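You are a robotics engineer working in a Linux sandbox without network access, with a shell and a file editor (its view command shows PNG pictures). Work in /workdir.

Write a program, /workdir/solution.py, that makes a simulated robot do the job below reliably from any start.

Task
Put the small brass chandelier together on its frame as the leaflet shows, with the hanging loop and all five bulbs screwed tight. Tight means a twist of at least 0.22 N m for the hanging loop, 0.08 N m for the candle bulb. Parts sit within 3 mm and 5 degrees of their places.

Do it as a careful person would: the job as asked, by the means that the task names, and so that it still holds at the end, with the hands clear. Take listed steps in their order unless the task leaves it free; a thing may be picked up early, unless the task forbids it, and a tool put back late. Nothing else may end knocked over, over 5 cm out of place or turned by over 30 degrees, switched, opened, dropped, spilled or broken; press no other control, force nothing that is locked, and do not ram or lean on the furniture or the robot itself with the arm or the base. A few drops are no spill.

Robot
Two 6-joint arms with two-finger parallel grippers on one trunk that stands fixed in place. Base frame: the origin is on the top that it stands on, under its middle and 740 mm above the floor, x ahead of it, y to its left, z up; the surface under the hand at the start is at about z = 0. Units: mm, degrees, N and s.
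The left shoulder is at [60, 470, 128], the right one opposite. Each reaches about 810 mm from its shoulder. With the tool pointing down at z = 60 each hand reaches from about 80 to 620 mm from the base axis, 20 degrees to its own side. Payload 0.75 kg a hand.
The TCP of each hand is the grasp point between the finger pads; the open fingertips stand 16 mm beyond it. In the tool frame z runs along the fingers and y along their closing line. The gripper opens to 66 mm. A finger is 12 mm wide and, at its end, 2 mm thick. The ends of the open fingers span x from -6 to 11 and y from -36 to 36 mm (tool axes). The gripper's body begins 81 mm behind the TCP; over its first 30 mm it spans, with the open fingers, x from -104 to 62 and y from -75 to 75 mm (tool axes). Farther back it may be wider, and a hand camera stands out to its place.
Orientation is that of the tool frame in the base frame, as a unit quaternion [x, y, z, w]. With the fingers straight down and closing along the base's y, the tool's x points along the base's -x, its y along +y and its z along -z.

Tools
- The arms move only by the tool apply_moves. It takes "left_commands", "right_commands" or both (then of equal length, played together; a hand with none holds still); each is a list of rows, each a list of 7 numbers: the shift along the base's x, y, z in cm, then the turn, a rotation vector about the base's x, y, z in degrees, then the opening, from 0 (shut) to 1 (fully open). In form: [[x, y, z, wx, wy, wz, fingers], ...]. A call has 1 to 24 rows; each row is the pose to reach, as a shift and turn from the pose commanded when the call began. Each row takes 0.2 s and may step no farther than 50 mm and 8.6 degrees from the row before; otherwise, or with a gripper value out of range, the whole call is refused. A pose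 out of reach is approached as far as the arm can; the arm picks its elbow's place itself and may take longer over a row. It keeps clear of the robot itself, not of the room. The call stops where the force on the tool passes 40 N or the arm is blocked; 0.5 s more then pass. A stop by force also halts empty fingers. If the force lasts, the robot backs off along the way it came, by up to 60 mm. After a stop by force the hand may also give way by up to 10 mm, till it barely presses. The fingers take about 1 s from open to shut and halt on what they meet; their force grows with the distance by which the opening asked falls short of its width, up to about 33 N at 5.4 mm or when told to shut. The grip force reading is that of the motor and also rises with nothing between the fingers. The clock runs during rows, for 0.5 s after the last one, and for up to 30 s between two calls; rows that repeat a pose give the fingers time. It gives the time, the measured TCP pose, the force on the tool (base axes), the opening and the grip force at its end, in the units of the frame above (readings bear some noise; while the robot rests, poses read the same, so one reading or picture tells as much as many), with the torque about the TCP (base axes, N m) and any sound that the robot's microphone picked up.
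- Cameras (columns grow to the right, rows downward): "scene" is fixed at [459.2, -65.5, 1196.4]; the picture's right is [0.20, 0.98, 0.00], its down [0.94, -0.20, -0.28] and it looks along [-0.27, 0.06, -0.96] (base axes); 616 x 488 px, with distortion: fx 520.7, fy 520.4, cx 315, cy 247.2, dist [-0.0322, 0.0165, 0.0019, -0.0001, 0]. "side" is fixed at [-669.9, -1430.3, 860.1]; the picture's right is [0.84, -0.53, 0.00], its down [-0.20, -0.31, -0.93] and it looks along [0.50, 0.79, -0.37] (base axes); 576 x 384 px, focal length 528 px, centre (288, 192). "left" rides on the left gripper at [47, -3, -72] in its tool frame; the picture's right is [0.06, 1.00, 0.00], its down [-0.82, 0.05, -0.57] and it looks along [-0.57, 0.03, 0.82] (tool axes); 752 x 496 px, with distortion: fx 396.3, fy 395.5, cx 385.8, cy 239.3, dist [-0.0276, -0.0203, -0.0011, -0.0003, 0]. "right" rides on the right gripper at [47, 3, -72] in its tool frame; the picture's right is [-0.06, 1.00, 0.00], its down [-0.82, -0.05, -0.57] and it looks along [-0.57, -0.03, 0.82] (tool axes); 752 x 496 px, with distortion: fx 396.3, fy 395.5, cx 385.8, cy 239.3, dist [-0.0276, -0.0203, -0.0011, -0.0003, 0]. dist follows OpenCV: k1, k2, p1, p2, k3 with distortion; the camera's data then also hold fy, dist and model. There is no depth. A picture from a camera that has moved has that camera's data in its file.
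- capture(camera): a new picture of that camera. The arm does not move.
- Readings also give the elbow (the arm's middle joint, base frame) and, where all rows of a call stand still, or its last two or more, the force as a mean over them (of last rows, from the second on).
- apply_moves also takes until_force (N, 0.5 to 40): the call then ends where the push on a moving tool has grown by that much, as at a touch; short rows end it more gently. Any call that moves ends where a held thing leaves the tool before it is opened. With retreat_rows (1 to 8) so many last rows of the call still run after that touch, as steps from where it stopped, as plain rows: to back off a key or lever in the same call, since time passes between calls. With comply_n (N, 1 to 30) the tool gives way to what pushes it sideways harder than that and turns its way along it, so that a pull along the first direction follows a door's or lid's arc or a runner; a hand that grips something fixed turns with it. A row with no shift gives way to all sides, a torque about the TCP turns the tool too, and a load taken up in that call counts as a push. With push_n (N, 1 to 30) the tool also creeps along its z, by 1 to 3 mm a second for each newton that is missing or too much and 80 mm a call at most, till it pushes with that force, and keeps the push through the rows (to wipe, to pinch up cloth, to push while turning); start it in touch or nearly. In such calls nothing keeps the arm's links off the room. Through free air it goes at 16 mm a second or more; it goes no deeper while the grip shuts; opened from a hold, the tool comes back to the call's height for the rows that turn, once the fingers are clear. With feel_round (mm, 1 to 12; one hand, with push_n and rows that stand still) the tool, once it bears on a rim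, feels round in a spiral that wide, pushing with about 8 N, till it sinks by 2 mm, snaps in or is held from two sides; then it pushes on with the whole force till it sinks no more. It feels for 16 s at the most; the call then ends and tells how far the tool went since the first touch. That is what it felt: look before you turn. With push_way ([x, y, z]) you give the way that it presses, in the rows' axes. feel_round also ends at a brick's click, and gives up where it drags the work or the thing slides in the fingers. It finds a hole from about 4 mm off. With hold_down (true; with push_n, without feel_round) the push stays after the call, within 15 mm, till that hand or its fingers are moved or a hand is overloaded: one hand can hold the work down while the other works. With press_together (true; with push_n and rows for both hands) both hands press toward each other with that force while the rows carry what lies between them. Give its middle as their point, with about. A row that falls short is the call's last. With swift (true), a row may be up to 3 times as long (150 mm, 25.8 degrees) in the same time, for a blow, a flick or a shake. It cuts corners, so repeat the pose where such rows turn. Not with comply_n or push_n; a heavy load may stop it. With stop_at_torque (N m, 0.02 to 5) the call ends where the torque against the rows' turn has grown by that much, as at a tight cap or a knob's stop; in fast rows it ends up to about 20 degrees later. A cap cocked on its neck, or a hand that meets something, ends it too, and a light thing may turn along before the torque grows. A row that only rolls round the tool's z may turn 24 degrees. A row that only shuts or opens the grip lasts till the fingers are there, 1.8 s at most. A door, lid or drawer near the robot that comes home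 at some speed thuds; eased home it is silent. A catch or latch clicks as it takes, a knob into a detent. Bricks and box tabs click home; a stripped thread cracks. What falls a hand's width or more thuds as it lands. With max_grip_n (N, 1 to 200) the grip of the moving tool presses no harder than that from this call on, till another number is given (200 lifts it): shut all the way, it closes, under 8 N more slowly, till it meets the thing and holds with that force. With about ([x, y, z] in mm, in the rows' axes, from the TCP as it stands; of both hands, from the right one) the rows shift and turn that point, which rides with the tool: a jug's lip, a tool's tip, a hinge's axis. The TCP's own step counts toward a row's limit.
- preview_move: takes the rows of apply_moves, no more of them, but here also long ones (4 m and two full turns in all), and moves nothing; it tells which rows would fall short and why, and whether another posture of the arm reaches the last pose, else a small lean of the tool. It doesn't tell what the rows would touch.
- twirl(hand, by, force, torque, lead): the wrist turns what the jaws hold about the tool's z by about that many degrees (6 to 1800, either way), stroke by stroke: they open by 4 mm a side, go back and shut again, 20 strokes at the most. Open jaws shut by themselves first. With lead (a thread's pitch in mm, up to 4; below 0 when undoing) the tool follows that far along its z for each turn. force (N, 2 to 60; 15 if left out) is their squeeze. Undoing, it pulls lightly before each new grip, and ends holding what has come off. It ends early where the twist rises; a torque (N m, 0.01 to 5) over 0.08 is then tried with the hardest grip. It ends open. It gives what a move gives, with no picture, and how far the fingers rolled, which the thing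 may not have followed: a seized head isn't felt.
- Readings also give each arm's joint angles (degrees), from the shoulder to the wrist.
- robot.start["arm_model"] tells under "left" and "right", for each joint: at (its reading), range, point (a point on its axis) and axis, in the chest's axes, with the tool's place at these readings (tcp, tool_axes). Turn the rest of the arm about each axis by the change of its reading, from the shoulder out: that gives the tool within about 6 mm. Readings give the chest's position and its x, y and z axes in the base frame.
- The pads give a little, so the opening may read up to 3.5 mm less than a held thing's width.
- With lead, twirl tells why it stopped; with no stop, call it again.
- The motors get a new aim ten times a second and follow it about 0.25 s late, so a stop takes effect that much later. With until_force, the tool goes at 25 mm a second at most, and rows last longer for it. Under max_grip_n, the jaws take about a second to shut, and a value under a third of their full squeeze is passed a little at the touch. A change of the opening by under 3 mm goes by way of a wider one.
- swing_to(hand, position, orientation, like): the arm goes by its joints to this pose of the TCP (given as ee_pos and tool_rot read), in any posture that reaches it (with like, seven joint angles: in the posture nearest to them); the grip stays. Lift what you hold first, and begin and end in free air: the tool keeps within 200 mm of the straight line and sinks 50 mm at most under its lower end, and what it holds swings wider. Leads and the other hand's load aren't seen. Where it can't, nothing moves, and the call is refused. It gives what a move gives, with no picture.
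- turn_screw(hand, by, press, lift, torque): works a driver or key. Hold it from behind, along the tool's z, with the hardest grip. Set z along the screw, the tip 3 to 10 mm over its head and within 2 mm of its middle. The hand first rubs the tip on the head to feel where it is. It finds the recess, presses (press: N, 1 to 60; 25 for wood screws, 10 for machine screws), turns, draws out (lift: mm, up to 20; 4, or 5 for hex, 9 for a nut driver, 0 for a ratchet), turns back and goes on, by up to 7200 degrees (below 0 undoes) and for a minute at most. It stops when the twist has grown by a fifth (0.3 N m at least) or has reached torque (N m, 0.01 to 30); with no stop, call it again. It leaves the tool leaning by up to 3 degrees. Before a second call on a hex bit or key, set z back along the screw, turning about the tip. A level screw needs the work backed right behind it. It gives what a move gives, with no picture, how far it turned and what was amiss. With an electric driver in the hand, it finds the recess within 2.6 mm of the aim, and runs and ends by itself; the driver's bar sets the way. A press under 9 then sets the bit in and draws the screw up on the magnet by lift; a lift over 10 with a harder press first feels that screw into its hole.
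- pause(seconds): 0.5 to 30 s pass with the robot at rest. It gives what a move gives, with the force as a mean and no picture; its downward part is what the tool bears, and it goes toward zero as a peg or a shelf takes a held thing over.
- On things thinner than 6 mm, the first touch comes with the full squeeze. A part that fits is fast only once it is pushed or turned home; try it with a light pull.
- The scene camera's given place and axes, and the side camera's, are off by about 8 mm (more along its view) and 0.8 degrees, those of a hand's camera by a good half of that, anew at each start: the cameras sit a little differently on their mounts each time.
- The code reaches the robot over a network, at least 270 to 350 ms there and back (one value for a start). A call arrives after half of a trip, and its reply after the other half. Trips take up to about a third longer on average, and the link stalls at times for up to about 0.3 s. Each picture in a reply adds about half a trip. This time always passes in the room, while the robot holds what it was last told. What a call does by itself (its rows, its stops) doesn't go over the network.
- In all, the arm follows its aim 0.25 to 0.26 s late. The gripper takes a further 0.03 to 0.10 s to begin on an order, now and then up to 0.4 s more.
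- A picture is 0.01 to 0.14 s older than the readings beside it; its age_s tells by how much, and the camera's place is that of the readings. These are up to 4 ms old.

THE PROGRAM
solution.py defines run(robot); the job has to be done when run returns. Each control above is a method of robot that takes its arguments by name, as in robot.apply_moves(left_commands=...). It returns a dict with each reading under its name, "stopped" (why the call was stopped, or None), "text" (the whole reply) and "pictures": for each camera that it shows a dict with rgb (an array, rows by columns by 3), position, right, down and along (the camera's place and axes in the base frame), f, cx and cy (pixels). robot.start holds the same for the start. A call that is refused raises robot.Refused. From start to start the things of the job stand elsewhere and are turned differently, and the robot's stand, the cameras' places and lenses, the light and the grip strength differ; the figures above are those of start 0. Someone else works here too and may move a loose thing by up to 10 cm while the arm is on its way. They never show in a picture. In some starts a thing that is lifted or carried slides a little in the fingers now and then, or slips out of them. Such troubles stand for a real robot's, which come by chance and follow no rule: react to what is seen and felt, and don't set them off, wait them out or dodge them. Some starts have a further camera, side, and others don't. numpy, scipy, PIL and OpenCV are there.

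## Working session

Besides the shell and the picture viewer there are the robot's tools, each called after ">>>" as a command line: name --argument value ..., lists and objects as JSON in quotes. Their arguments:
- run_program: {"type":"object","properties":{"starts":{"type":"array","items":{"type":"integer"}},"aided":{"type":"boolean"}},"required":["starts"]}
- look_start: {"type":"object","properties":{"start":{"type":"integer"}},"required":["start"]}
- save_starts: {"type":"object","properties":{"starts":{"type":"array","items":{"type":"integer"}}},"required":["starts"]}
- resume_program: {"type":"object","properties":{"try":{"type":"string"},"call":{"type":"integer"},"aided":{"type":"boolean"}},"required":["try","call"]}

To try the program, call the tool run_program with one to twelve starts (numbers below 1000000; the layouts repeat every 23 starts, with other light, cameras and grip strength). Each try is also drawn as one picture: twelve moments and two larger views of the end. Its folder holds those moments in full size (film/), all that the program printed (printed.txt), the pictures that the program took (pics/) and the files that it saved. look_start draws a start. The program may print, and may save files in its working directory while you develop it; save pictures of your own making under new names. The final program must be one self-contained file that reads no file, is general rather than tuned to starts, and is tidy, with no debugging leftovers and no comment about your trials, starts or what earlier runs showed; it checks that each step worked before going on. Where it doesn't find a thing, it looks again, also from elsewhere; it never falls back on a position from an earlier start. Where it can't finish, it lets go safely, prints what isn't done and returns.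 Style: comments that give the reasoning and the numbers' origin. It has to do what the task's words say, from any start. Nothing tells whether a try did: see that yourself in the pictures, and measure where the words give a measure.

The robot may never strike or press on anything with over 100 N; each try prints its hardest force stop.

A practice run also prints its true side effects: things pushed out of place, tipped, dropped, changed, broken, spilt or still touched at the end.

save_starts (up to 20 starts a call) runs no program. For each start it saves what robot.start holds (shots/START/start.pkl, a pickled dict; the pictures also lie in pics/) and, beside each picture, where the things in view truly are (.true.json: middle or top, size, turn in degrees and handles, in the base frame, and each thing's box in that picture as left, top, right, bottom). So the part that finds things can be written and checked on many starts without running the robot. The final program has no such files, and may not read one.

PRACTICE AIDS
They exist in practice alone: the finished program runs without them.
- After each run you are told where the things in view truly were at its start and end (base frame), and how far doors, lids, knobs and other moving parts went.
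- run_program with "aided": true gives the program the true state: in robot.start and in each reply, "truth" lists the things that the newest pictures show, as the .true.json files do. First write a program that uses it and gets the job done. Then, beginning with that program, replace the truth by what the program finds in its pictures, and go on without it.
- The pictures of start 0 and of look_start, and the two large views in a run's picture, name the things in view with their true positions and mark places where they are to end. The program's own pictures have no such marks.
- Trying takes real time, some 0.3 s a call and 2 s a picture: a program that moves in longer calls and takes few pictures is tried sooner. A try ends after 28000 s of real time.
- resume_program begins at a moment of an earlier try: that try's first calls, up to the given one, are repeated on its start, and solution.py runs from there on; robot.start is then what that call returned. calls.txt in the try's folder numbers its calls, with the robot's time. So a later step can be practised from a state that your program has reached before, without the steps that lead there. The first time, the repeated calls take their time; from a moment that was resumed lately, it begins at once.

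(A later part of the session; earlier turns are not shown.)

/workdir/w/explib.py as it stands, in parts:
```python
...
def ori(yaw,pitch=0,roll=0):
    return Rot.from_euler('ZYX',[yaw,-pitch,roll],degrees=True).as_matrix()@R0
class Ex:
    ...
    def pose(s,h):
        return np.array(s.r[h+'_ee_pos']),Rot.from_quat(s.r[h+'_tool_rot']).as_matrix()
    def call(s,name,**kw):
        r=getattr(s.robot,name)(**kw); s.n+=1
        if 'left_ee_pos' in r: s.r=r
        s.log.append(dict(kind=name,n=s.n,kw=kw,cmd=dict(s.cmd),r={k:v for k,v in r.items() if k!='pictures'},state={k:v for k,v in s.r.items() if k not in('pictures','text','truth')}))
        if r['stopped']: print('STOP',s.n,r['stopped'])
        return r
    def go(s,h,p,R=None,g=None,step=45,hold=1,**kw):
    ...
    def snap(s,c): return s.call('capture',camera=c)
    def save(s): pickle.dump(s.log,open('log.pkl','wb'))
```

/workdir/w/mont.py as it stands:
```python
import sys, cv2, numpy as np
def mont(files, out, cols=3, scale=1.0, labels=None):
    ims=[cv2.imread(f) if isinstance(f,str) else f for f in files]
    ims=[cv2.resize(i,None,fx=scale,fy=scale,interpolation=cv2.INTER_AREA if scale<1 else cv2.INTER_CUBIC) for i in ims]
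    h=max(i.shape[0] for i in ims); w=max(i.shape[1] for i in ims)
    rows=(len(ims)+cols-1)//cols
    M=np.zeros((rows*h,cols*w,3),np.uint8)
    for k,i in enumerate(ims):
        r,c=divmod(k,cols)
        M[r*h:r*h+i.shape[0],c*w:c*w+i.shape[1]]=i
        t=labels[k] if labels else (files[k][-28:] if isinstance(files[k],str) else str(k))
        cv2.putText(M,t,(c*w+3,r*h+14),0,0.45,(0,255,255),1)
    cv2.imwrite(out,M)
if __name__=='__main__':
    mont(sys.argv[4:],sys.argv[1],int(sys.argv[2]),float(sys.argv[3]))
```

View /workdir/w/a.png

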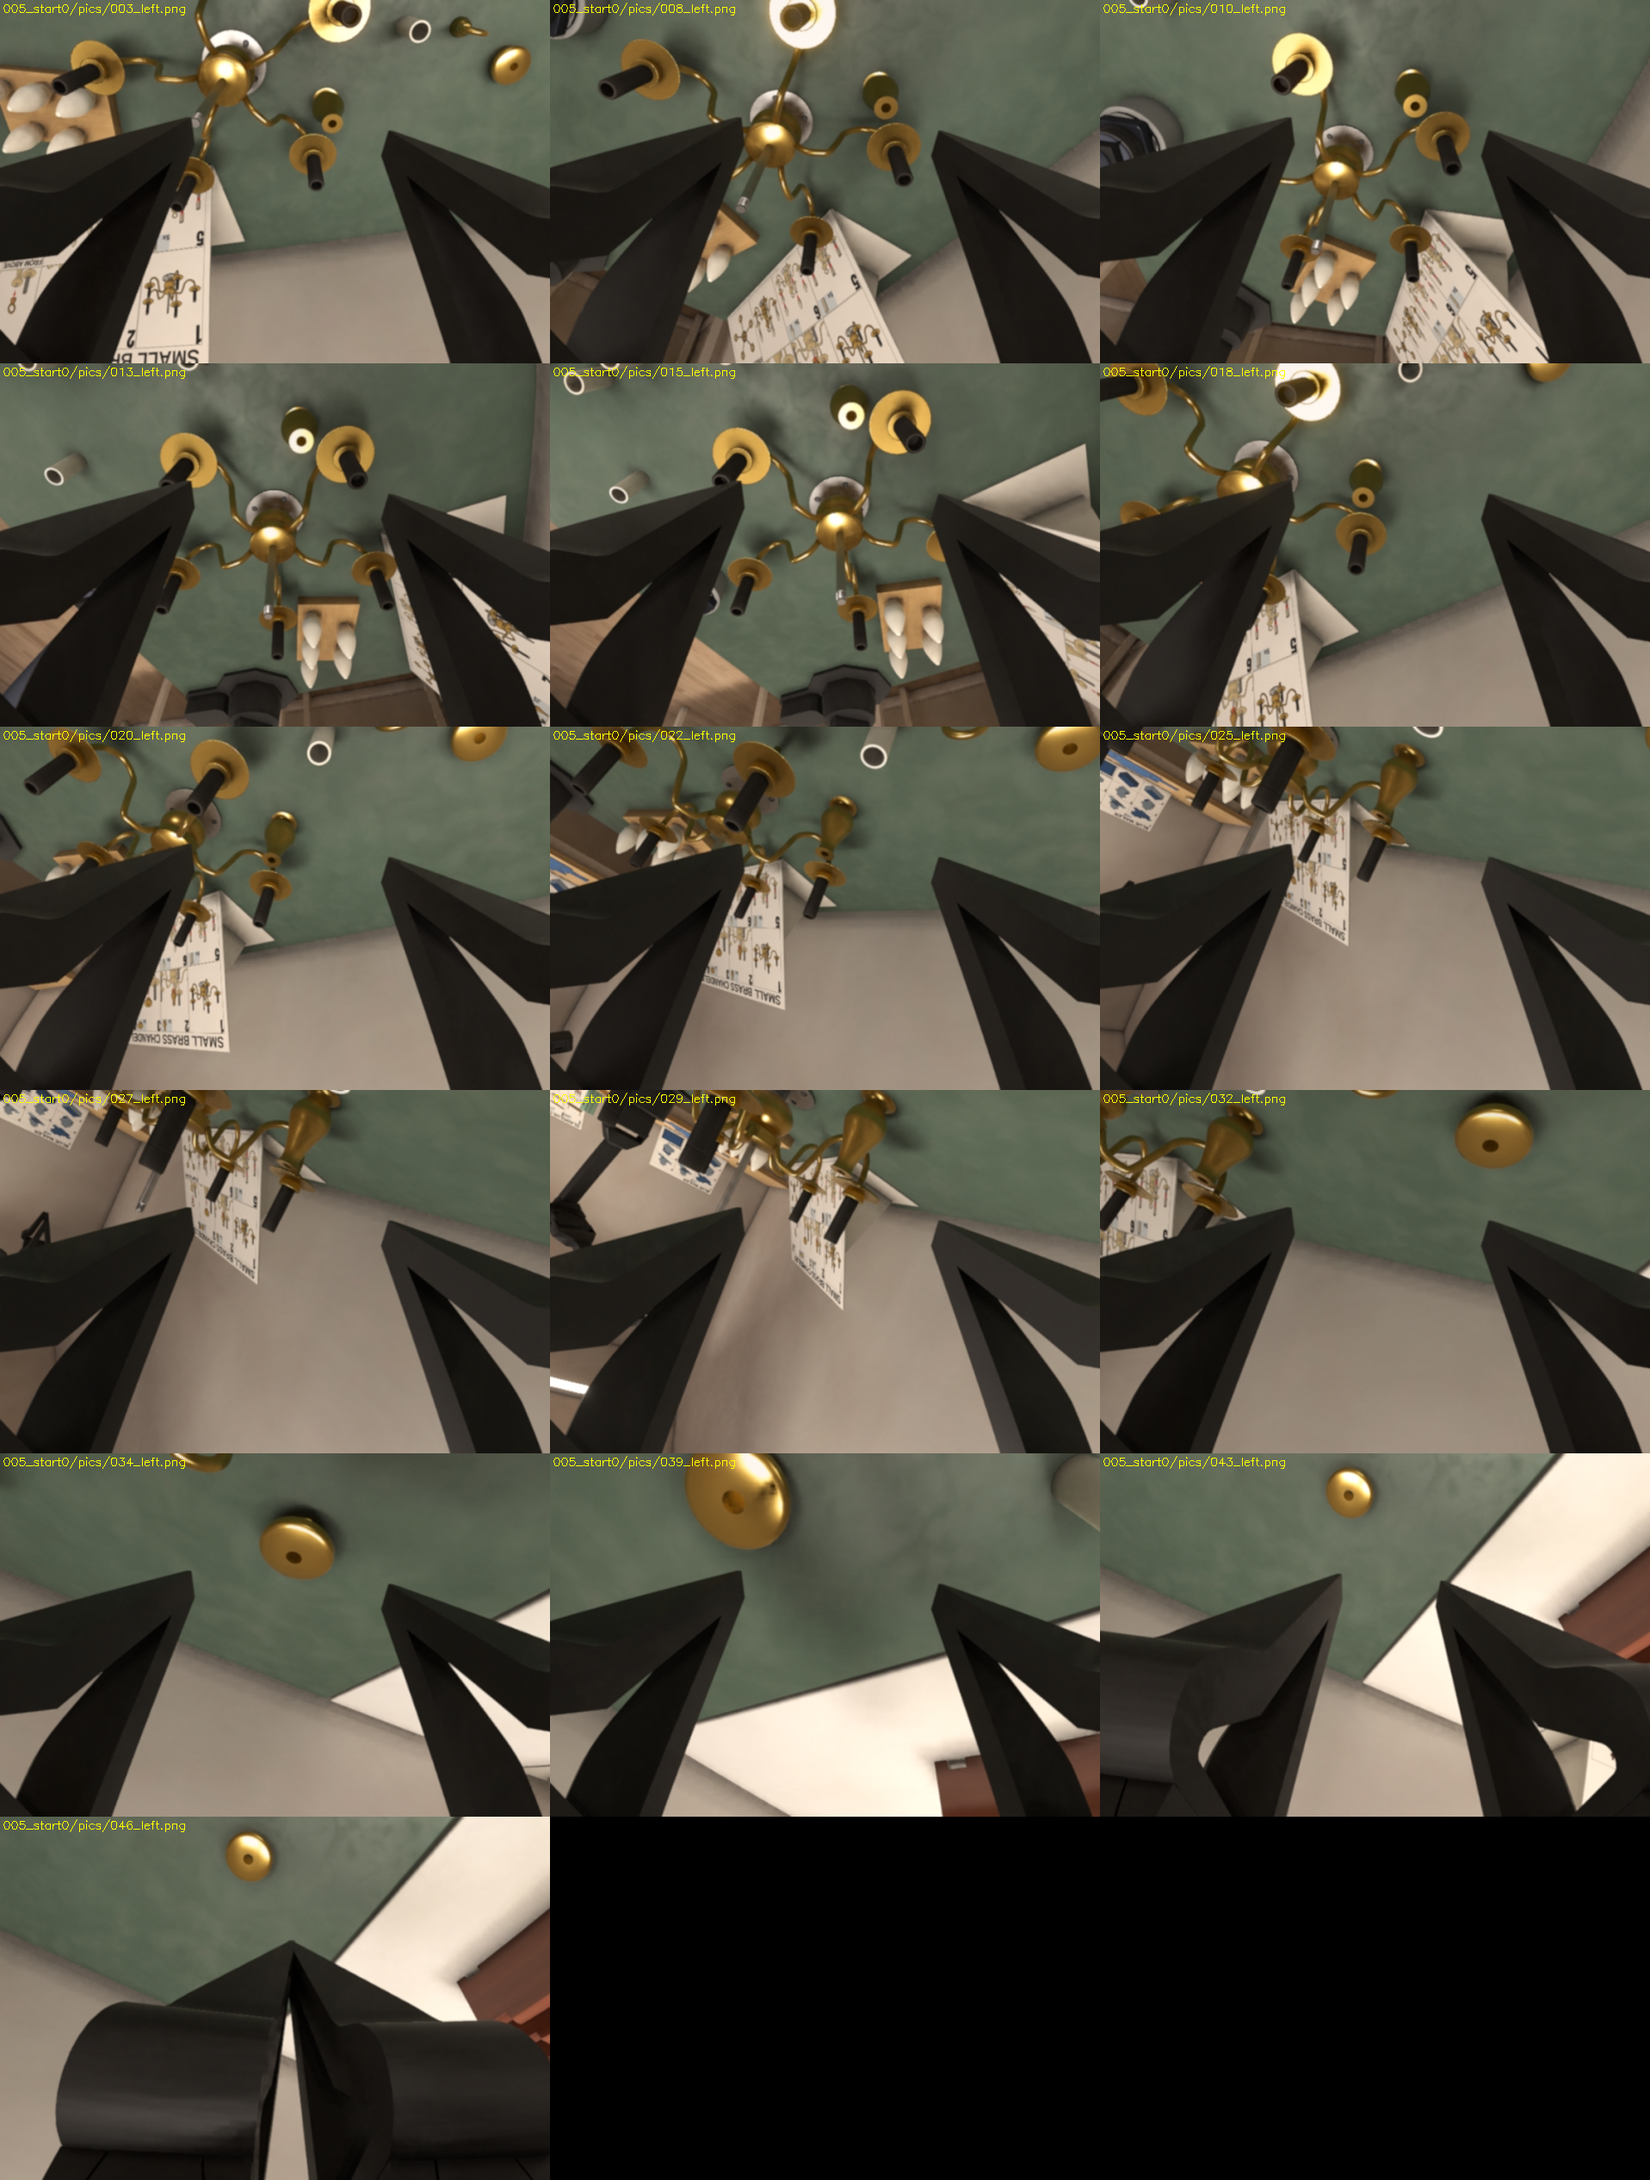

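```bash
cd /workdir; cat > w/fk0.py <<'E'
import pickle,numpy as np
from scipy.spatial.transform import Rotation as Rot
np.set_printoptions(precision=2,suppress=True,linewidth=200)
L=pickle.load(open('runs/005_start0/log.pkl','rb'))
am=L[0]['r']['arm_model']
def fk_given(h,q):
    m=am[h]; R=np.eye(3); t=np.zeros(3)
    for a,p,d in zip(m['axis'],m['point'],np.array(q)-m['at']):
        if not np.any(a): continue
        a=np.array(a)/np.linalg.norm(a); r=Rot.from_rotvec(a*np.radians(d)).as_matrix()
        t=R@(p-r@p)+t; R=R@r
    return R@m['tcp']+t+[0,0,128], R@np.array(m['tool_axes']).T
for h in('left','right'):
    # zero pose
    m=am[h]; R=np.eye(3); t=np.zeros(3)
    for a,p,d in zip(m['axis'],m['point'],-np.array(m['at'])):
        if not np.any(a): continue
        a=np.array(a)/np.linalg.norm(a); r=Rot.from_rotvec(a*np.radians(d)).as_matrix()
        print(h,R@a,R@p+t)
        t=R@(p-r@p)+t; R=R@r
    print(fk_given(h,np.zeros(7)))
for e in L[1:]:
    if e['kind']!='apply_moves': continue
    h='left' if 'left_commands' in e['kw'] else 'right'
    s=e['state']; p,R=fk_given(h,s[h+'_joint angles'])
    print(h,p-s[h+'_ee_pos'],np.degrees((Rot.from_matrix(R)*Rot.from_quat(s[h+'_tool_rot']).inv()).as_rotvec()))
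E
python3 w/fk0.py; cat runs/005_start0/pics/013_left.json;  python3 w/mont.py w/a.png 3 0.8 $(ls runs/005_start0/pics/*_right.png | sed -n '2p;4,14p')
```

```text
left [ 0.  0. -1.] [ 60. 470. -48.]
left [0. 1. 0.] [ 60. 470.   0.]
left [0. 1. 0.] [119.54 470.06 300.  ]
left [-0. -0. -1.] [119.55 469.95 500.05]
left [0. 1. 0.] [119.58 469.99 599.99]
left [-0. -0. -1.] [119.51 470.01 704.7 ]
(array([119.46, 470.08, 927.71]), array([[ 1.,  0., -0.],
       [-0.,  1.,  0.],
       [ 0., -0.,  1.]]))
right [0. 0. 1.] [  60. -470.  -48.]
right [-0.  1.  0.] [  60. -470.    0.]
right [-0.  1.  0.] [ 119.49 -470.02  300.01]
right [-0.  0.  1.] [ 119.49 -470.04  500.03]
right [-0.  1.  0.] [ 119.45 -470.06  600.05]
right [-0. -0.  1.] [ 119.41 -470.    704.76]
(array([ 119.32, -469.99,  927.78]), array([[ 1., -0., -0.],
       [ 0.,  1., -0.],
       [ 0.,  0.,  1.]]))
right [-0.03  0.1   0.08] [-0.02 -0.02  0.04]
left [ 0.24 -0.05  0.05] [-0.05  0.    0.03]
left [-0.36  0.23 -0.59] [ 0.03  0.03 -0.15]
left [ 0.18 -0.1  -0.61] [-0.01 -0.07  0.  ]
left [-0.04 -0.01 -0.04] [ 0.04  0.11 -0.04]
left [ 0.34 -0.06 -0.32] [0.02 0.04 0.  ]
left [0.04 0.18 0.4 ] [ 0.03 -0.03  0.01]
left [ 0.47 -0.24 -0.24] [ 0.01 -0.08 -0.06]
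left [-0.08  0.02 -0.42] [0.05 0.08 0.02]
left [ 0.24  0.5  -0.04] [-0.01 -0.08  0.04]
left [-0.29  0.24 -0.13] [ 0.03  0.01 -0.12]
left [-0.14  0.1  -0.06] [0.03 0.07 0.02]
left [-0.09  0.13 -0.52] [-0.02  0.03 -0.01]
left [ 0.1   0.14 -0.06] [-0.14 -0.03  0.15]
left [ 0.05  0.17 -0.06] [0.02 0.03 0.06]
left [-0.07 -0.31 -0.03] [-0.08 -0.01  0.03]
left [ 0.02 -0.14  0.21] [ 0.06  0.03 -0.  ]
left [-0.04  0.39 -0.11] [-0.01  0.03 -0.09]
left [-0.47  0.   -0.26] [-0.05  0.07  0.07]
left [0.06 0.36 0.09] [-0.01 -0.04 -0.04]
left [0.27 0.32 0.3 ] [-0.1  -0.05 -0.  ]
right [-0.06  0.15  0.31] [ 0.05 -0.06 -0.05]
right [ 0.19 -0.11 -0.15] [-0.07 -0.01 -0.07]
right [-0.36  0.06 -0.14] [-0.04  0.06  0.07]
right [-0.45  0.17  0.39] [ 0.06 -0.06  0.12]
right [-0.12  0.33 -0.26] [-0.01  0.07  0.1 ]
right [-0.11  0.17  0.15] [ 0.03 -0.11 -0.02]
right [-0.19 -0.1   0.01] [ 0.03 -0.05  0.1 ]
right [ 0.   -0.08  0.28] [-0.14 -0.04  0.09]
right [ 0.23  0.23 -0.13] [ 0.04  0.08 -0.07]
right [-0.07 -0.31 -0.01] [-0.03 -0.05  0.04]
right [-0.12 -0.12  0.22] [-0.07 -0.05 -0.1 ]
right [ 0.04 -0.1  -0.2 ] [-0.04  0.08 -0.17]
right [ 0.11 -0.04 -0.02] [ 0.04  0.05 -0.04]
right [ 0.04 -0.02  0.15] [ 0.08 -0.02 -0.11]
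{"position": [399.3, 216.7, 395.1], "right": [0.9298, -0.3674, -0.0245], "down": [-0.2922, -0.7766, 0.5582], "along": [-0.2241, -0.5119, -0.8294], "f": 396.3, "cx": 385.8, "cy": 239.3, "fy": 395.5, "dist": [-0.0276, -0.0203, -0.0011, -0.0003, 0], "model": "radial", "age_s": 0.035}
```

View /workdir/w/a.png

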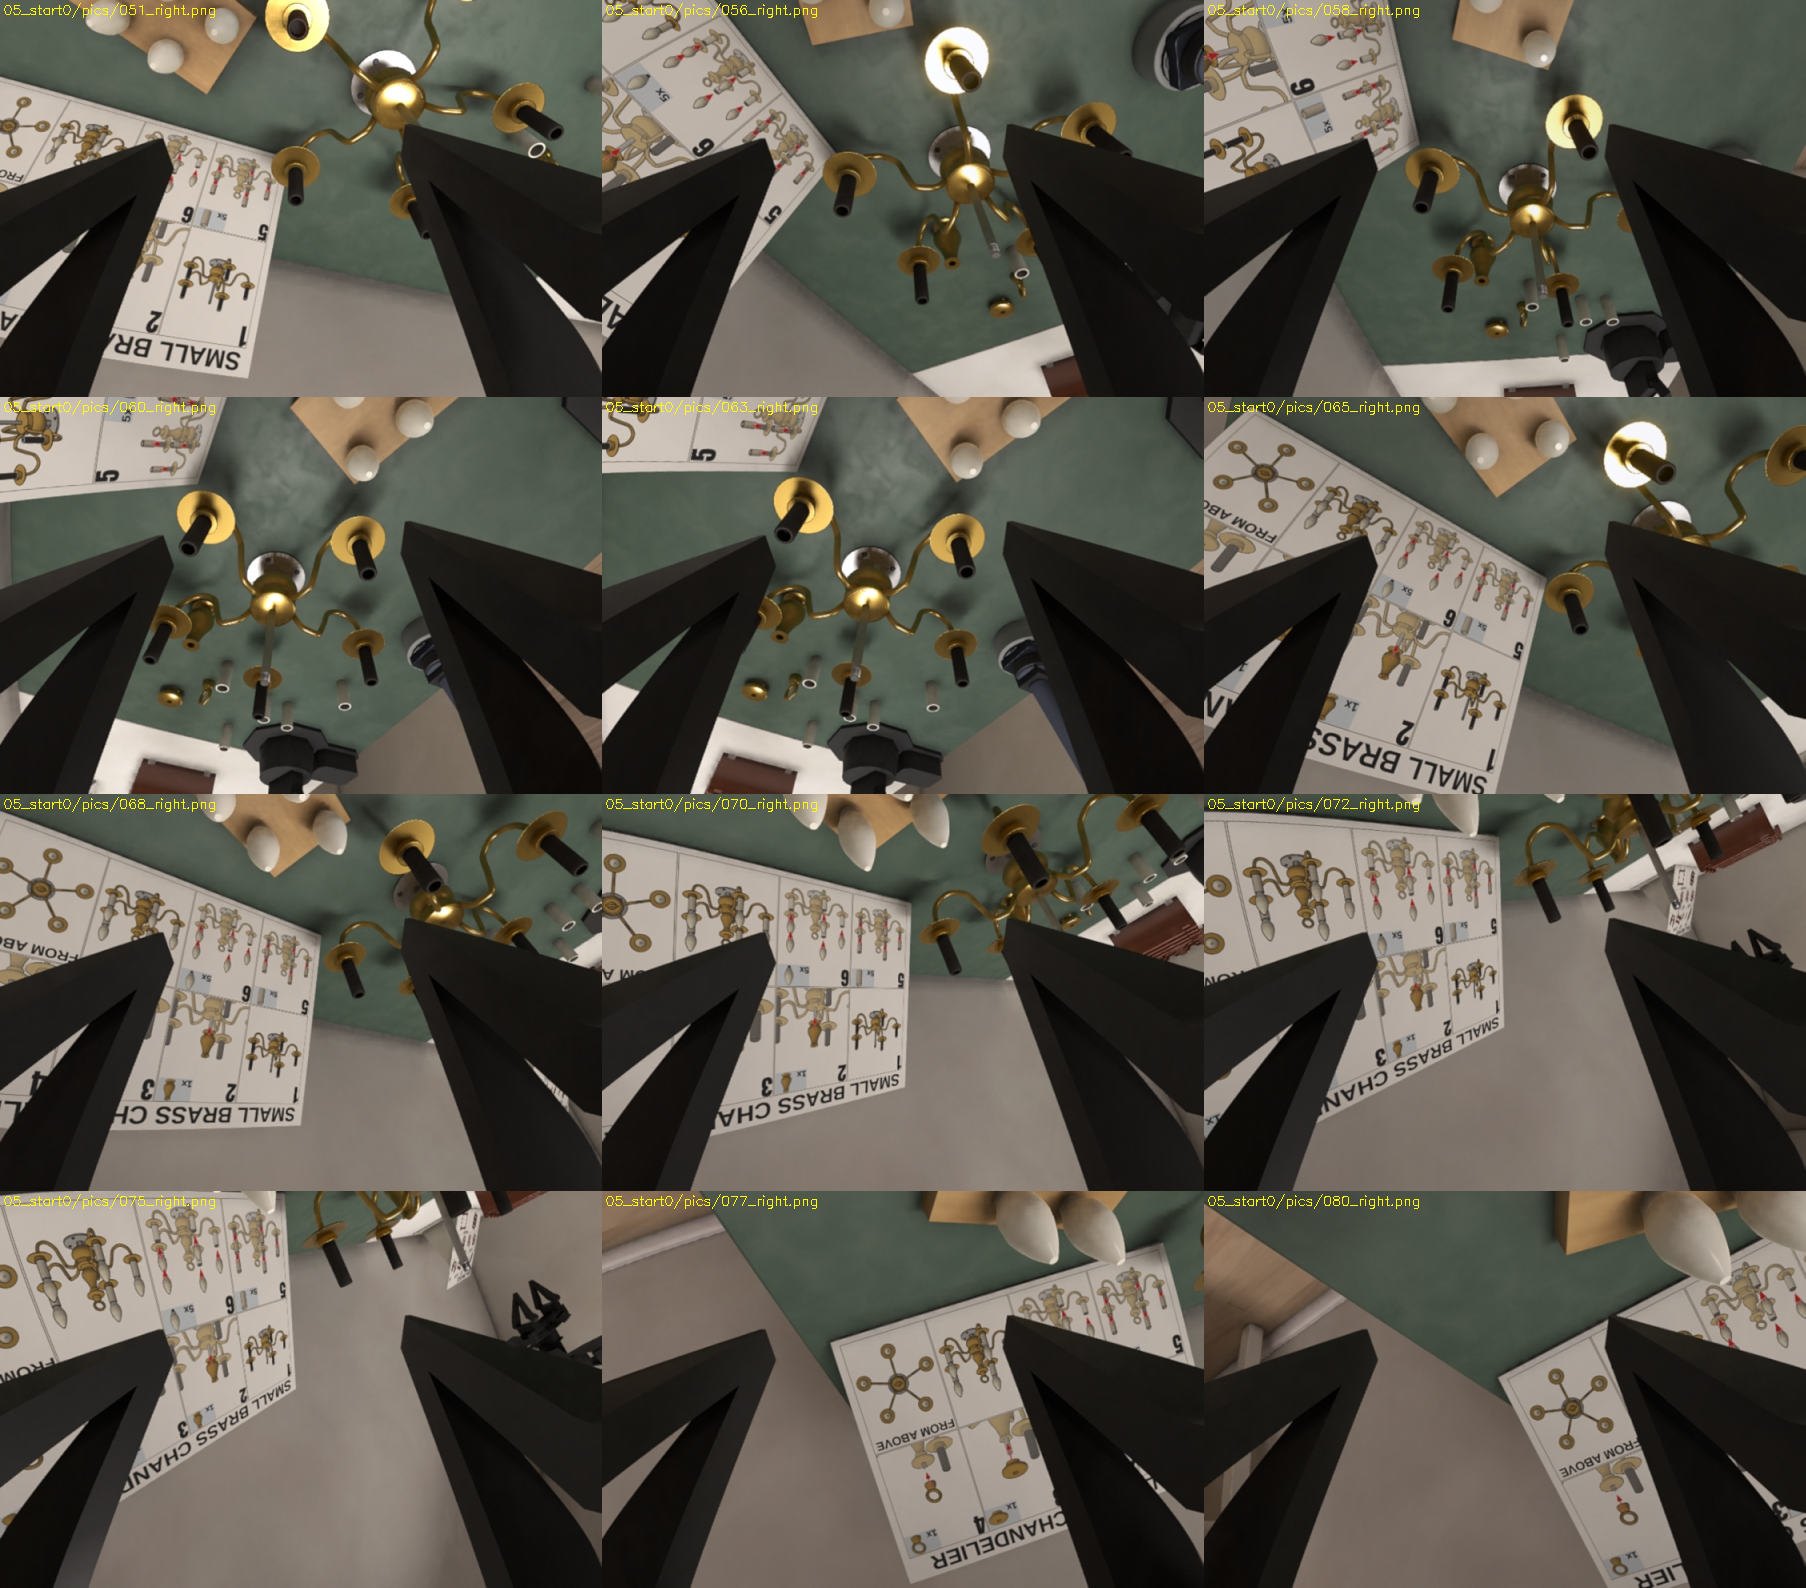

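```bash
cd /workdir; cat > w/ba0.py <<'E'
import json,numpy as np
from scipy.spatial.transform import Rotation as Rot
from scipy.optimize import least_squares
np.set_printoptions(precision=2,suppress=True,linewidth=200)
D='runs/005_start0/pics/'
K={'col':(379,128,82),'s297':(297,242,57),'crown':(371,381,24),'s67':(67,191,57),'s190':(190,303,57),'s135':(135,310,57),'b291':(291,-203,96)}
a=0.7427
obs={'003_left':((0,0,a),dict(t4=(62,87),t2=(321,186),t3=(180,208),t1=(352,13),st=(200,122),col=(338,125),s297=(426,32),crown=(521,68),d4=(99,68),d2=(318,157))),
'008_left':((558.3,0,a),dict(t0=(616,90),t1=(803,17),t2=(918,180),t3=(819,274),st=(752,208),col=(899,109),d0=(660,70),d2=(907,149),d3=(823,235))),
'010_left':((1116.7,0,a),dict(t1=(1302,86),t2=(1473,171),t3=(1434,281),t4=(1309,288),st=(1336,250),col=(1437,108),d1=(1322,65),d2=(1464,139),d3=(1432,243))),
'013_left':((0,368.6,a),dict(t2=(362,487),t0=(165,616),t4=(282,664),t3=(394,612),st=(272,622),col=(305,447),s67=(55,483),d1=(191,467),d2=(350,460),d3=(380,574))),
'015_left':((558.3,368.6,a),dict(t2=(929,449),t1=(732,491),t0=(749,620),t4=(873,654),st=(852,605),col=(864,422),s67=(628,501),s190=(583,389))),
'060_right':((0,396.8,.8),dict(t3=(189,549),t4=(368,573),t2=(150,659),t0=(371,681),t1=(260,714),st=(265,679),b291=(370,473),s297=(222,688),s67=(345,706),s135=(287,728),col=(191,646),crown=(170,702)))}
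def proj(c,d,X):
    R=np.array([c['right'],c['down'],c['along']]).T; R=Rot.from_rotvec(np.radians(d[3:])).as_matrix()@R
    x=(X-c['position']-d[:3])@R; x=x[:2]/x[2]; r2=x@x; k=c['dist']
    x=x*(1+k[0]*r2+k[1]*r2*r2)
    return x*c['f']+[c['cx'],c['cy']]
C={n:json.load(open(D+n+'.json')) for n in obs}
def res(p):
    cx,cy,yaw,R,zt,zd,zs=p[:7]; out=[]
    for i,(n,((ox,oy,s),o)) in enumerate(obs.items()):
        d=p[7+6*i:13+6*i]
        for k,v in o.items():
            if k in K: X=np.array(K[k],float)
            elif k=='st': X=np.array([cx,cy,zs])
            else:
                an=np.radians(yaw+180-72*int(k[1])); X=np.array([cx+R*np.cos(an),cy+R*np.sin(an),zt if k[0]=='t' else zd])
            out+=list(proj(C[n],d,X)-(np.array(v)-[ox,oy])/s)
        out+=list(d/100)
    return np.array(out)
r=least_squares(res,np.r_[300,0,0,150,180,120,230,np.zeros(36)])
print(r.x[:7],np.std(r.fun)); print(r.x[7:].reshape(-1,6))
E
python3 w/ba0.py
```

```text
[298.73  11.04  -1.15 148.12 142.16  73.98 189.11] 3.200896591674566
[[  0.75  -4.11  -0.58  -0.56   1.56   0.11]
 [ -1.97  -0.23  -7.62  -1.11   0.36   0.02]
 [  0.71   3.    -7.43  -1.39   0.51   0.02]
 [  6.2    2.56 -11.96  -1.81   1.14  -0.16]
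 [ 14.09  15.32 -25.32  -5.46   1.66  -2.13]
 [-11.67  -4.53 -23.54   3.08   0.72  -2.28]]
```

```bash
cd /workdir; cat >> w/explib.py <<'E'
def rx(a): c,s=np.cos(a),np.sin(a); return np.array([[1,0,0],[0,c,-s],[0,s,c]])
def ry(a): c,s=np.cos(a),np.sin(a); return np.array([[c,0,s],[0,1,0],[-s,0,c]])
def rz(a): c,s=np.cos(a),np.sin(a); return np.array([[c,-s,0],[s,c,0],[0,0,1]])
def ik(h,p,R):
    sg=-1 if h=='left' else 1
    S=np.array([60,-470*sg,128.]); w=np.array(p)-199.8*R[:,2]-S
    a1=np.arctan2(w[1],w[0]); r=np.hypot(w[0],w[1]); d=np.hypot(r,w[2]); L1=np.hypot(59.5,300); L2=300
    if d>L1+L2: return None
    b=np.arctan2(59.5,300)
    g=np.arccos((d*d-L1*L1-L2*L2)/(2*L1*L2))
    a2=np.arctan2(r,w[2])-np.arctan2(L2*np.sin(g),L1+L2*np.cos(g))-b; a3=g+b
    M=(rz(a1)@ry(a2+a3)).T@R
    a5=np.arccos(M[2,2]); a4=np.arctan2(M[1,2],M[0,2]); a6=np.arctan2(M[2,1],-M[2,0])
    return np.degrees([sg*a1,a2,a3,sg*a4,a5,sg*a6]).round(1)
CAM={'left':np.array([47,-3,-72.]),'right':np.array([47,3,-72.])}
def lookpose(h,target,yaw,elev,dist):
    """camera looks at target from dist, elev below horizontal"""
    R=ori(yaw,55-elev); al=R@np.array([-0.57,0,0.82])
    return np.array(target)-dist*al-R@CAM[h],R
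E
cat > w/t.py <<'E'
exec(open('w/explib.py').read())
print(ik('left',[272.3,95.7,305.5],ori(0)), ik('right',[263.9,-117,305.4],ori(0)))
for z in (200,250,280,300,330):
    print(z,[ (ik('left',[x,y,z],ori(0))[[2,4]] if ik('left',[x,y,z],ori(0)) is not None else None) for x,y in [(300,0),(420,-87),(254,-141),(300,-30)]])
for a in [('left',(371,381,15),-20,20,130),('left',(313,314,27),-50,20,130),('left',(379,128,41),-75,10,160),('right',(253,-130,110),60,5,160),('right',(247,-328,60),30,5,130),('right',(300,10,100),75,10,300),('right',(150,10,100),85,0,200)]:
    p,R=lookpose(*a); print(a,p.round(),ik(a[0],p,R))
E
python3 w/t.py
```

```text
[ 60.4  18.6  49.5  -0.  111.9  60.4] [ 60.   12.7  58.3   0.  109.   60. ]
200 [array([ 34.3, 105.6]), None, None, None]
250 [None, None, None, None]
280 [None, None, None, None]
300 [None, None, None, None]
330 [None, None, None, None]
('left', (371, 381, 15), -20, 20, 130) [333. 398.  28.] [ 11.2 -12.9 156.7  73.8   5.2 -81. ]
('left', (313, 314, 27), -50, 20, 130) [288. 348.  40.] [ 12.4 -18.1 157.6  62.   23.3 -92.1]
('left', (379, 128, 41), -75, 10, 160) [363. 199.  52.] [  26.7    7.7  130.7   77.5   32.7 -113.6]
('right', (253, -130, 110), 60, 5, 160) [ 219. -195.  114.] [ 60.  -25.3 152.6   0.8   2.6  -0.9]
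('right', (247, -328, 60), 30, 5, 130) [ 210. -353.   61.] [ 66.4 -53.8 176.8 -65.8  29.9  87.9]
('right', (300, 10, 100), 75, 10, 300) [ 248. -194.  135.] [ 42.5 -21.1 141.7  51.2  29.1 -71.6]
('right', (150, 10, 100), 85, 0, 200) [ 143. -104.   98.] [  71.3   -9.   146.5  135.7   16.1 -144.8]
```

```bash
cd /workdir; cat >> w/explib.py <<'E'
def goto(e,h,p,R=None,g=None,fix=0,**kw):
    if R is None: R=e.cmd[h][1]
    q=ik(h,p,R)
    if q is None or q[4]>123 or q[2]>175 or q[2]<15: print('IK?',h,p,q)
    r=e.go(h,p,R,g=g,**kw)
    if 'out of reach' in r['text'] or r['stopped']:
        print('SHORT',e.n,[l for l in r['text'].split('\n') if 'reach' in l]); e.cmd[h]=e.pose(h)
    for i in range(fix):
        pp,RR=e.pose(h); pc,Rc=e.cmd[h]
        r=e.go(h,pc+(p-pp),R@RR.T@Rc); e.cmd[h]=(e.cmd[h][0],e.cmd[h][1])
    return r
def grip(e,h,g,**kw):
    e.grip[h]=g
    r=e.call('apply_moves',**{h+'_commands':[[0,0,0,0,0,0,g]]},**kw)
    print('grip',h,r[h+'_grip_width'],r[h+'_grasp_force'],r[h+'_ee_pos'])
    return r
E
cat w/explib.py > solution.py; cat >> solution.py <<'E'
def run(robot):
    e=Ex(robot); L='left'; Rr='right'
    def look(h,t,*a):
        p,R=lookpose(h,t,*a); goto(e,h,p,R); e.snap(h)
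    try:
        goto(e,Rr,[220,-260,300],ori(60,20))
        goto(e,L,[280,300,260],ori(-30))
        look(Rr,(253,-130,115),60,10,170)
        look(Rr,(300,10,120),75,15,300)
        look(Rr,(300,10,170),75,10,190)
        look(Rr,(300,10,150),75,35,170)
        look(Rr,(253,-130,140),60,50,130)
        goto(e,Rr,[200,-200,300],ori(70,45))
        for name,xy,z,yaw in [('column',(384,239),68,-35),('crown',(407,341),24,-20),('loop',(328,435),38,88),('sleeve',(219,217),48,-60)]:
            goto(e,L,[*xy,200],ori(yaw),g=1); e.snap(L)
            goto(e,L,[*xy,z+60],fix=1); e.snap(L)
            c=e.cmd[L][0].copy()
            goto(e,L,c-[0,0,60],step=15); e.snap(L); c=e.cmd[L]
            grip(e,L,0); e.snap(L)
            goto(e,L,c[0]+[0,0,200],step=30)
            goto(e,L,[200,150,310],ori(yaw)); goto(e,L,[200,80,310],ori(90 if name!='loop' else 0)); e.snap(L)
            t=np.array([200,80,310-z/2])
            look(Rr,t,85,0,190)
            look(Rr,t,85,-20,170)
            if name=='sleeve':
                look(Rr,t+[0,0,80],85,0,330)
                goto(e,L,[200,80,310],ori(0)); e.snap(Rr)
                goto(e,L,[200,80,310],ori(-90)); e.snap(Rr)
            goto(e,Rr,[200,-200,300],ori(70,45))
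            goto(e,L,[200,150,310],ori(yaw))
            goto(e,L,c[0]+[0,0,200],c[1]); goto(e,L,c[0]+[0,0,20]); goto(e,L,c[0],step=5)
            grip(e,L,1); goto(e,L,c[0]+[0,0,180])
        goto(e,L,[200,200,300],ori(-70,45))
        xy=(207,-337); z=62; h=Rr
        goto(e,h,[*xy,250],ori(40),g=1); e.snap(h)
        goto(e,h,[*xy,z+70],fix=1); e.snap(h)
        c=e.cmd[h][0].copy()
        goto(e,h,c-[0,0,70],step=15); e.snap(h); c=e.cmd[h]
        grip(e,h,0,max_grip_n=15); e.snap(h)
        goto(e,h,c[0]+[0,0,40],step=10); e.snap(h)
        goto(e,h,c[0]+[0,0,220],step=30)
        goto(e,h,[200,-80,310],ori(0)); goto(e,h,[200,-80,310],ori(-90)); e.snap(h)
        t=np.array([200,-80,285])
        look(L,t,-85,0,190); look(L,t,-85,-20,170)
        goto(e,h,[200,-80,310],ori(0)); e.snap(L)
    finally: e.save()
E
```

```text
(no output)
```

>>> run_program --starts '[16]'

```text
start 16: the program ran to its end; ended at 233 s after 137 calls; force stops 0; side effects: chand bulb2 is still touched; picture: runs/006_start16/film.png
truly, at the start (base frame, mm): brass column middle [384.0, 239.0, 41.0], turned -107.0 degrees; brass crown middle [407.0, 341.0, 12.0], turned -63.0 degrees; candle sleeve middle [81.0, 313.0, 29.0], turned -112.0 degrees; candle sleeve middle [103.0, 265.0, 29.0], turned -63.0 degrees; candle sleeve middle [219.0, 217.0, 29.0], turned -67.0 degrees; candle sleeve middle [310.0, 270.0, 29.0], turned -58.0 degrees; candle sleeve middle [330.0, 333.0, 29.0], turned -128.0 degrees; hanging loop middle [328.0, 435.0, 27.0], turned -92.0 degrees; candle bulb middle [285.0, -230.0, 52.0], turned -126.0 degrees; candle bulb middle [246.0, -283.0, 52.0], turned -126.0 degrees; candle bulb middle [207.0, -337.0, 52.0], turned -126.0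 degrees; candle bulb middle [318.0, -296.0, 52.0], turned -126.0 degrees; candle bulb middle [279.0, -349.0, 52.0], turned -126.0 degrees; leaflet middle [525.0, -234.0, 133.0], turned -99.0 degrees; bulb holder middle [272.0, -303.0, 11.0], turned -126.0 degrees
truly, at the end (base frame, mm): brass column middle [385.0, 240.0, 41.0], turned -103.0 degrees; brass crown middle [409.0, 339.0, 12.0], turned -48.0 degrees; candle sleeve middle [81.0, 313.0, 29.0], turned -112.0 degrees; candle sleeve middle [103.0, 265.0, 29.0], turned -63.0 degrees; candle sleeve middle [216.0, 215.0, 29.0], turned -68.0 degrees; candle sleeve middle [310.0, 270.0, 29.0], turned -58.0 degrees; candle sleeve middle [330.0, 333.0, 29.0], turned -128.0 degrees; hanging loop middle [328.0, 435.0, 27.0], turned -91.0 degrees; candle bulb middle [283.0, -231.0, 52.0], turned -126.0 degrees; candle bulb middle [245.0, -285.0, 52.0], turned -126.0 degrees; candle bulb middle [191.0, -66.0, 297.0], turned -167.0 degrees; candle bulb middle [318.0, -296.0, 52.0], turned -126.0 degrees; candle bulb middle [279.0, -350.0, 52.0], turned -126.0 degrees; bulb holder middle [272.0, -304.0, 11.0], turned -126.0 degrees; leaflet middle [525.0, -234.0, 133.0], turned -99.0 degrees
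grip left 27.5 30.8 [384.7, 239.8, 67.6]
grip left 66.0 0.1 [386.6, 238.7, 72.6]
grip left 52.5 30.9 [406.1, 342.0, 23.7]
grip left 65.9 0.2 [405.3, 341.9, 24.3]
grip left 5.8 31.1 [327.8, 435.8, 36.5]
grip left 65.9 0.1 [327.2, 435.2, 36.6]
grip left 23.1 30.9 [218.7, 216.3, 47.9]
grip left 65.9 0.1 [218.6, 216.2, 47.9]
grip right 32.6 13.7 [206.5, -338.3, 61.3]
```

```bash
cd /workdir; D=$(ls -d runs/* | tail -1); echo $D; ls $D/pics/*.png | xargs -n1 basename | tr '\n' ' '
```

```text
runs/006_start16
000_left.png 000_right.png 000_scene.png 000_side.png 005_right.png 007_right.png 009_right.png 012_right.png 014_right.png 018_left.png 021_left.png 024_left.png 026_left.png 032_left.png 034_right.png 036_right.png 048_left.png 052_left.png 054_left.png 057_left.png 062_left.png 065_right.png 067_right.png 079_left.png 083_left.png 085_left.png 088_left.png 093_left.png 095_right.png 097_right.png 109_left.png 112_left.png 114_left.png 117_left.png 122_left.png 124_right.png 126_right.png 128_right.png 131_right.png 133_right.png 145_right.png 148_right.png 150_right.png 152_right.png 155_right.png 159_right.png 162_left.png 164_left.png 166_left.png 
```

```bash
cd /workdir; D=runs/006_start16/pics; python3 - <<'E'
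import sys; sys.path.insert(0,'w')
from mont import mont
import cv2
D='runs/006_start16/pics/'
L='005_right 007_right 009_right 012_right 014_right 034_right 065_right 095_right 124_right 128_right 131_right 162_left'.split()
mont([cv2.rotate(cv2.imread(D+n+'.png'),cv2.ROTATE_180) for n in L],'w/a.png',3,0.85,L)
L='024_left 026_left 032_left 054_left 057_left 085_left 088_left 114_left 122_left 150_right 155_right 159_right'.split()
mont([cv2.imread(D+n+'.png') for n in L],'w/b.png',3,0.75,L)
E
```

```text
(no output)
```

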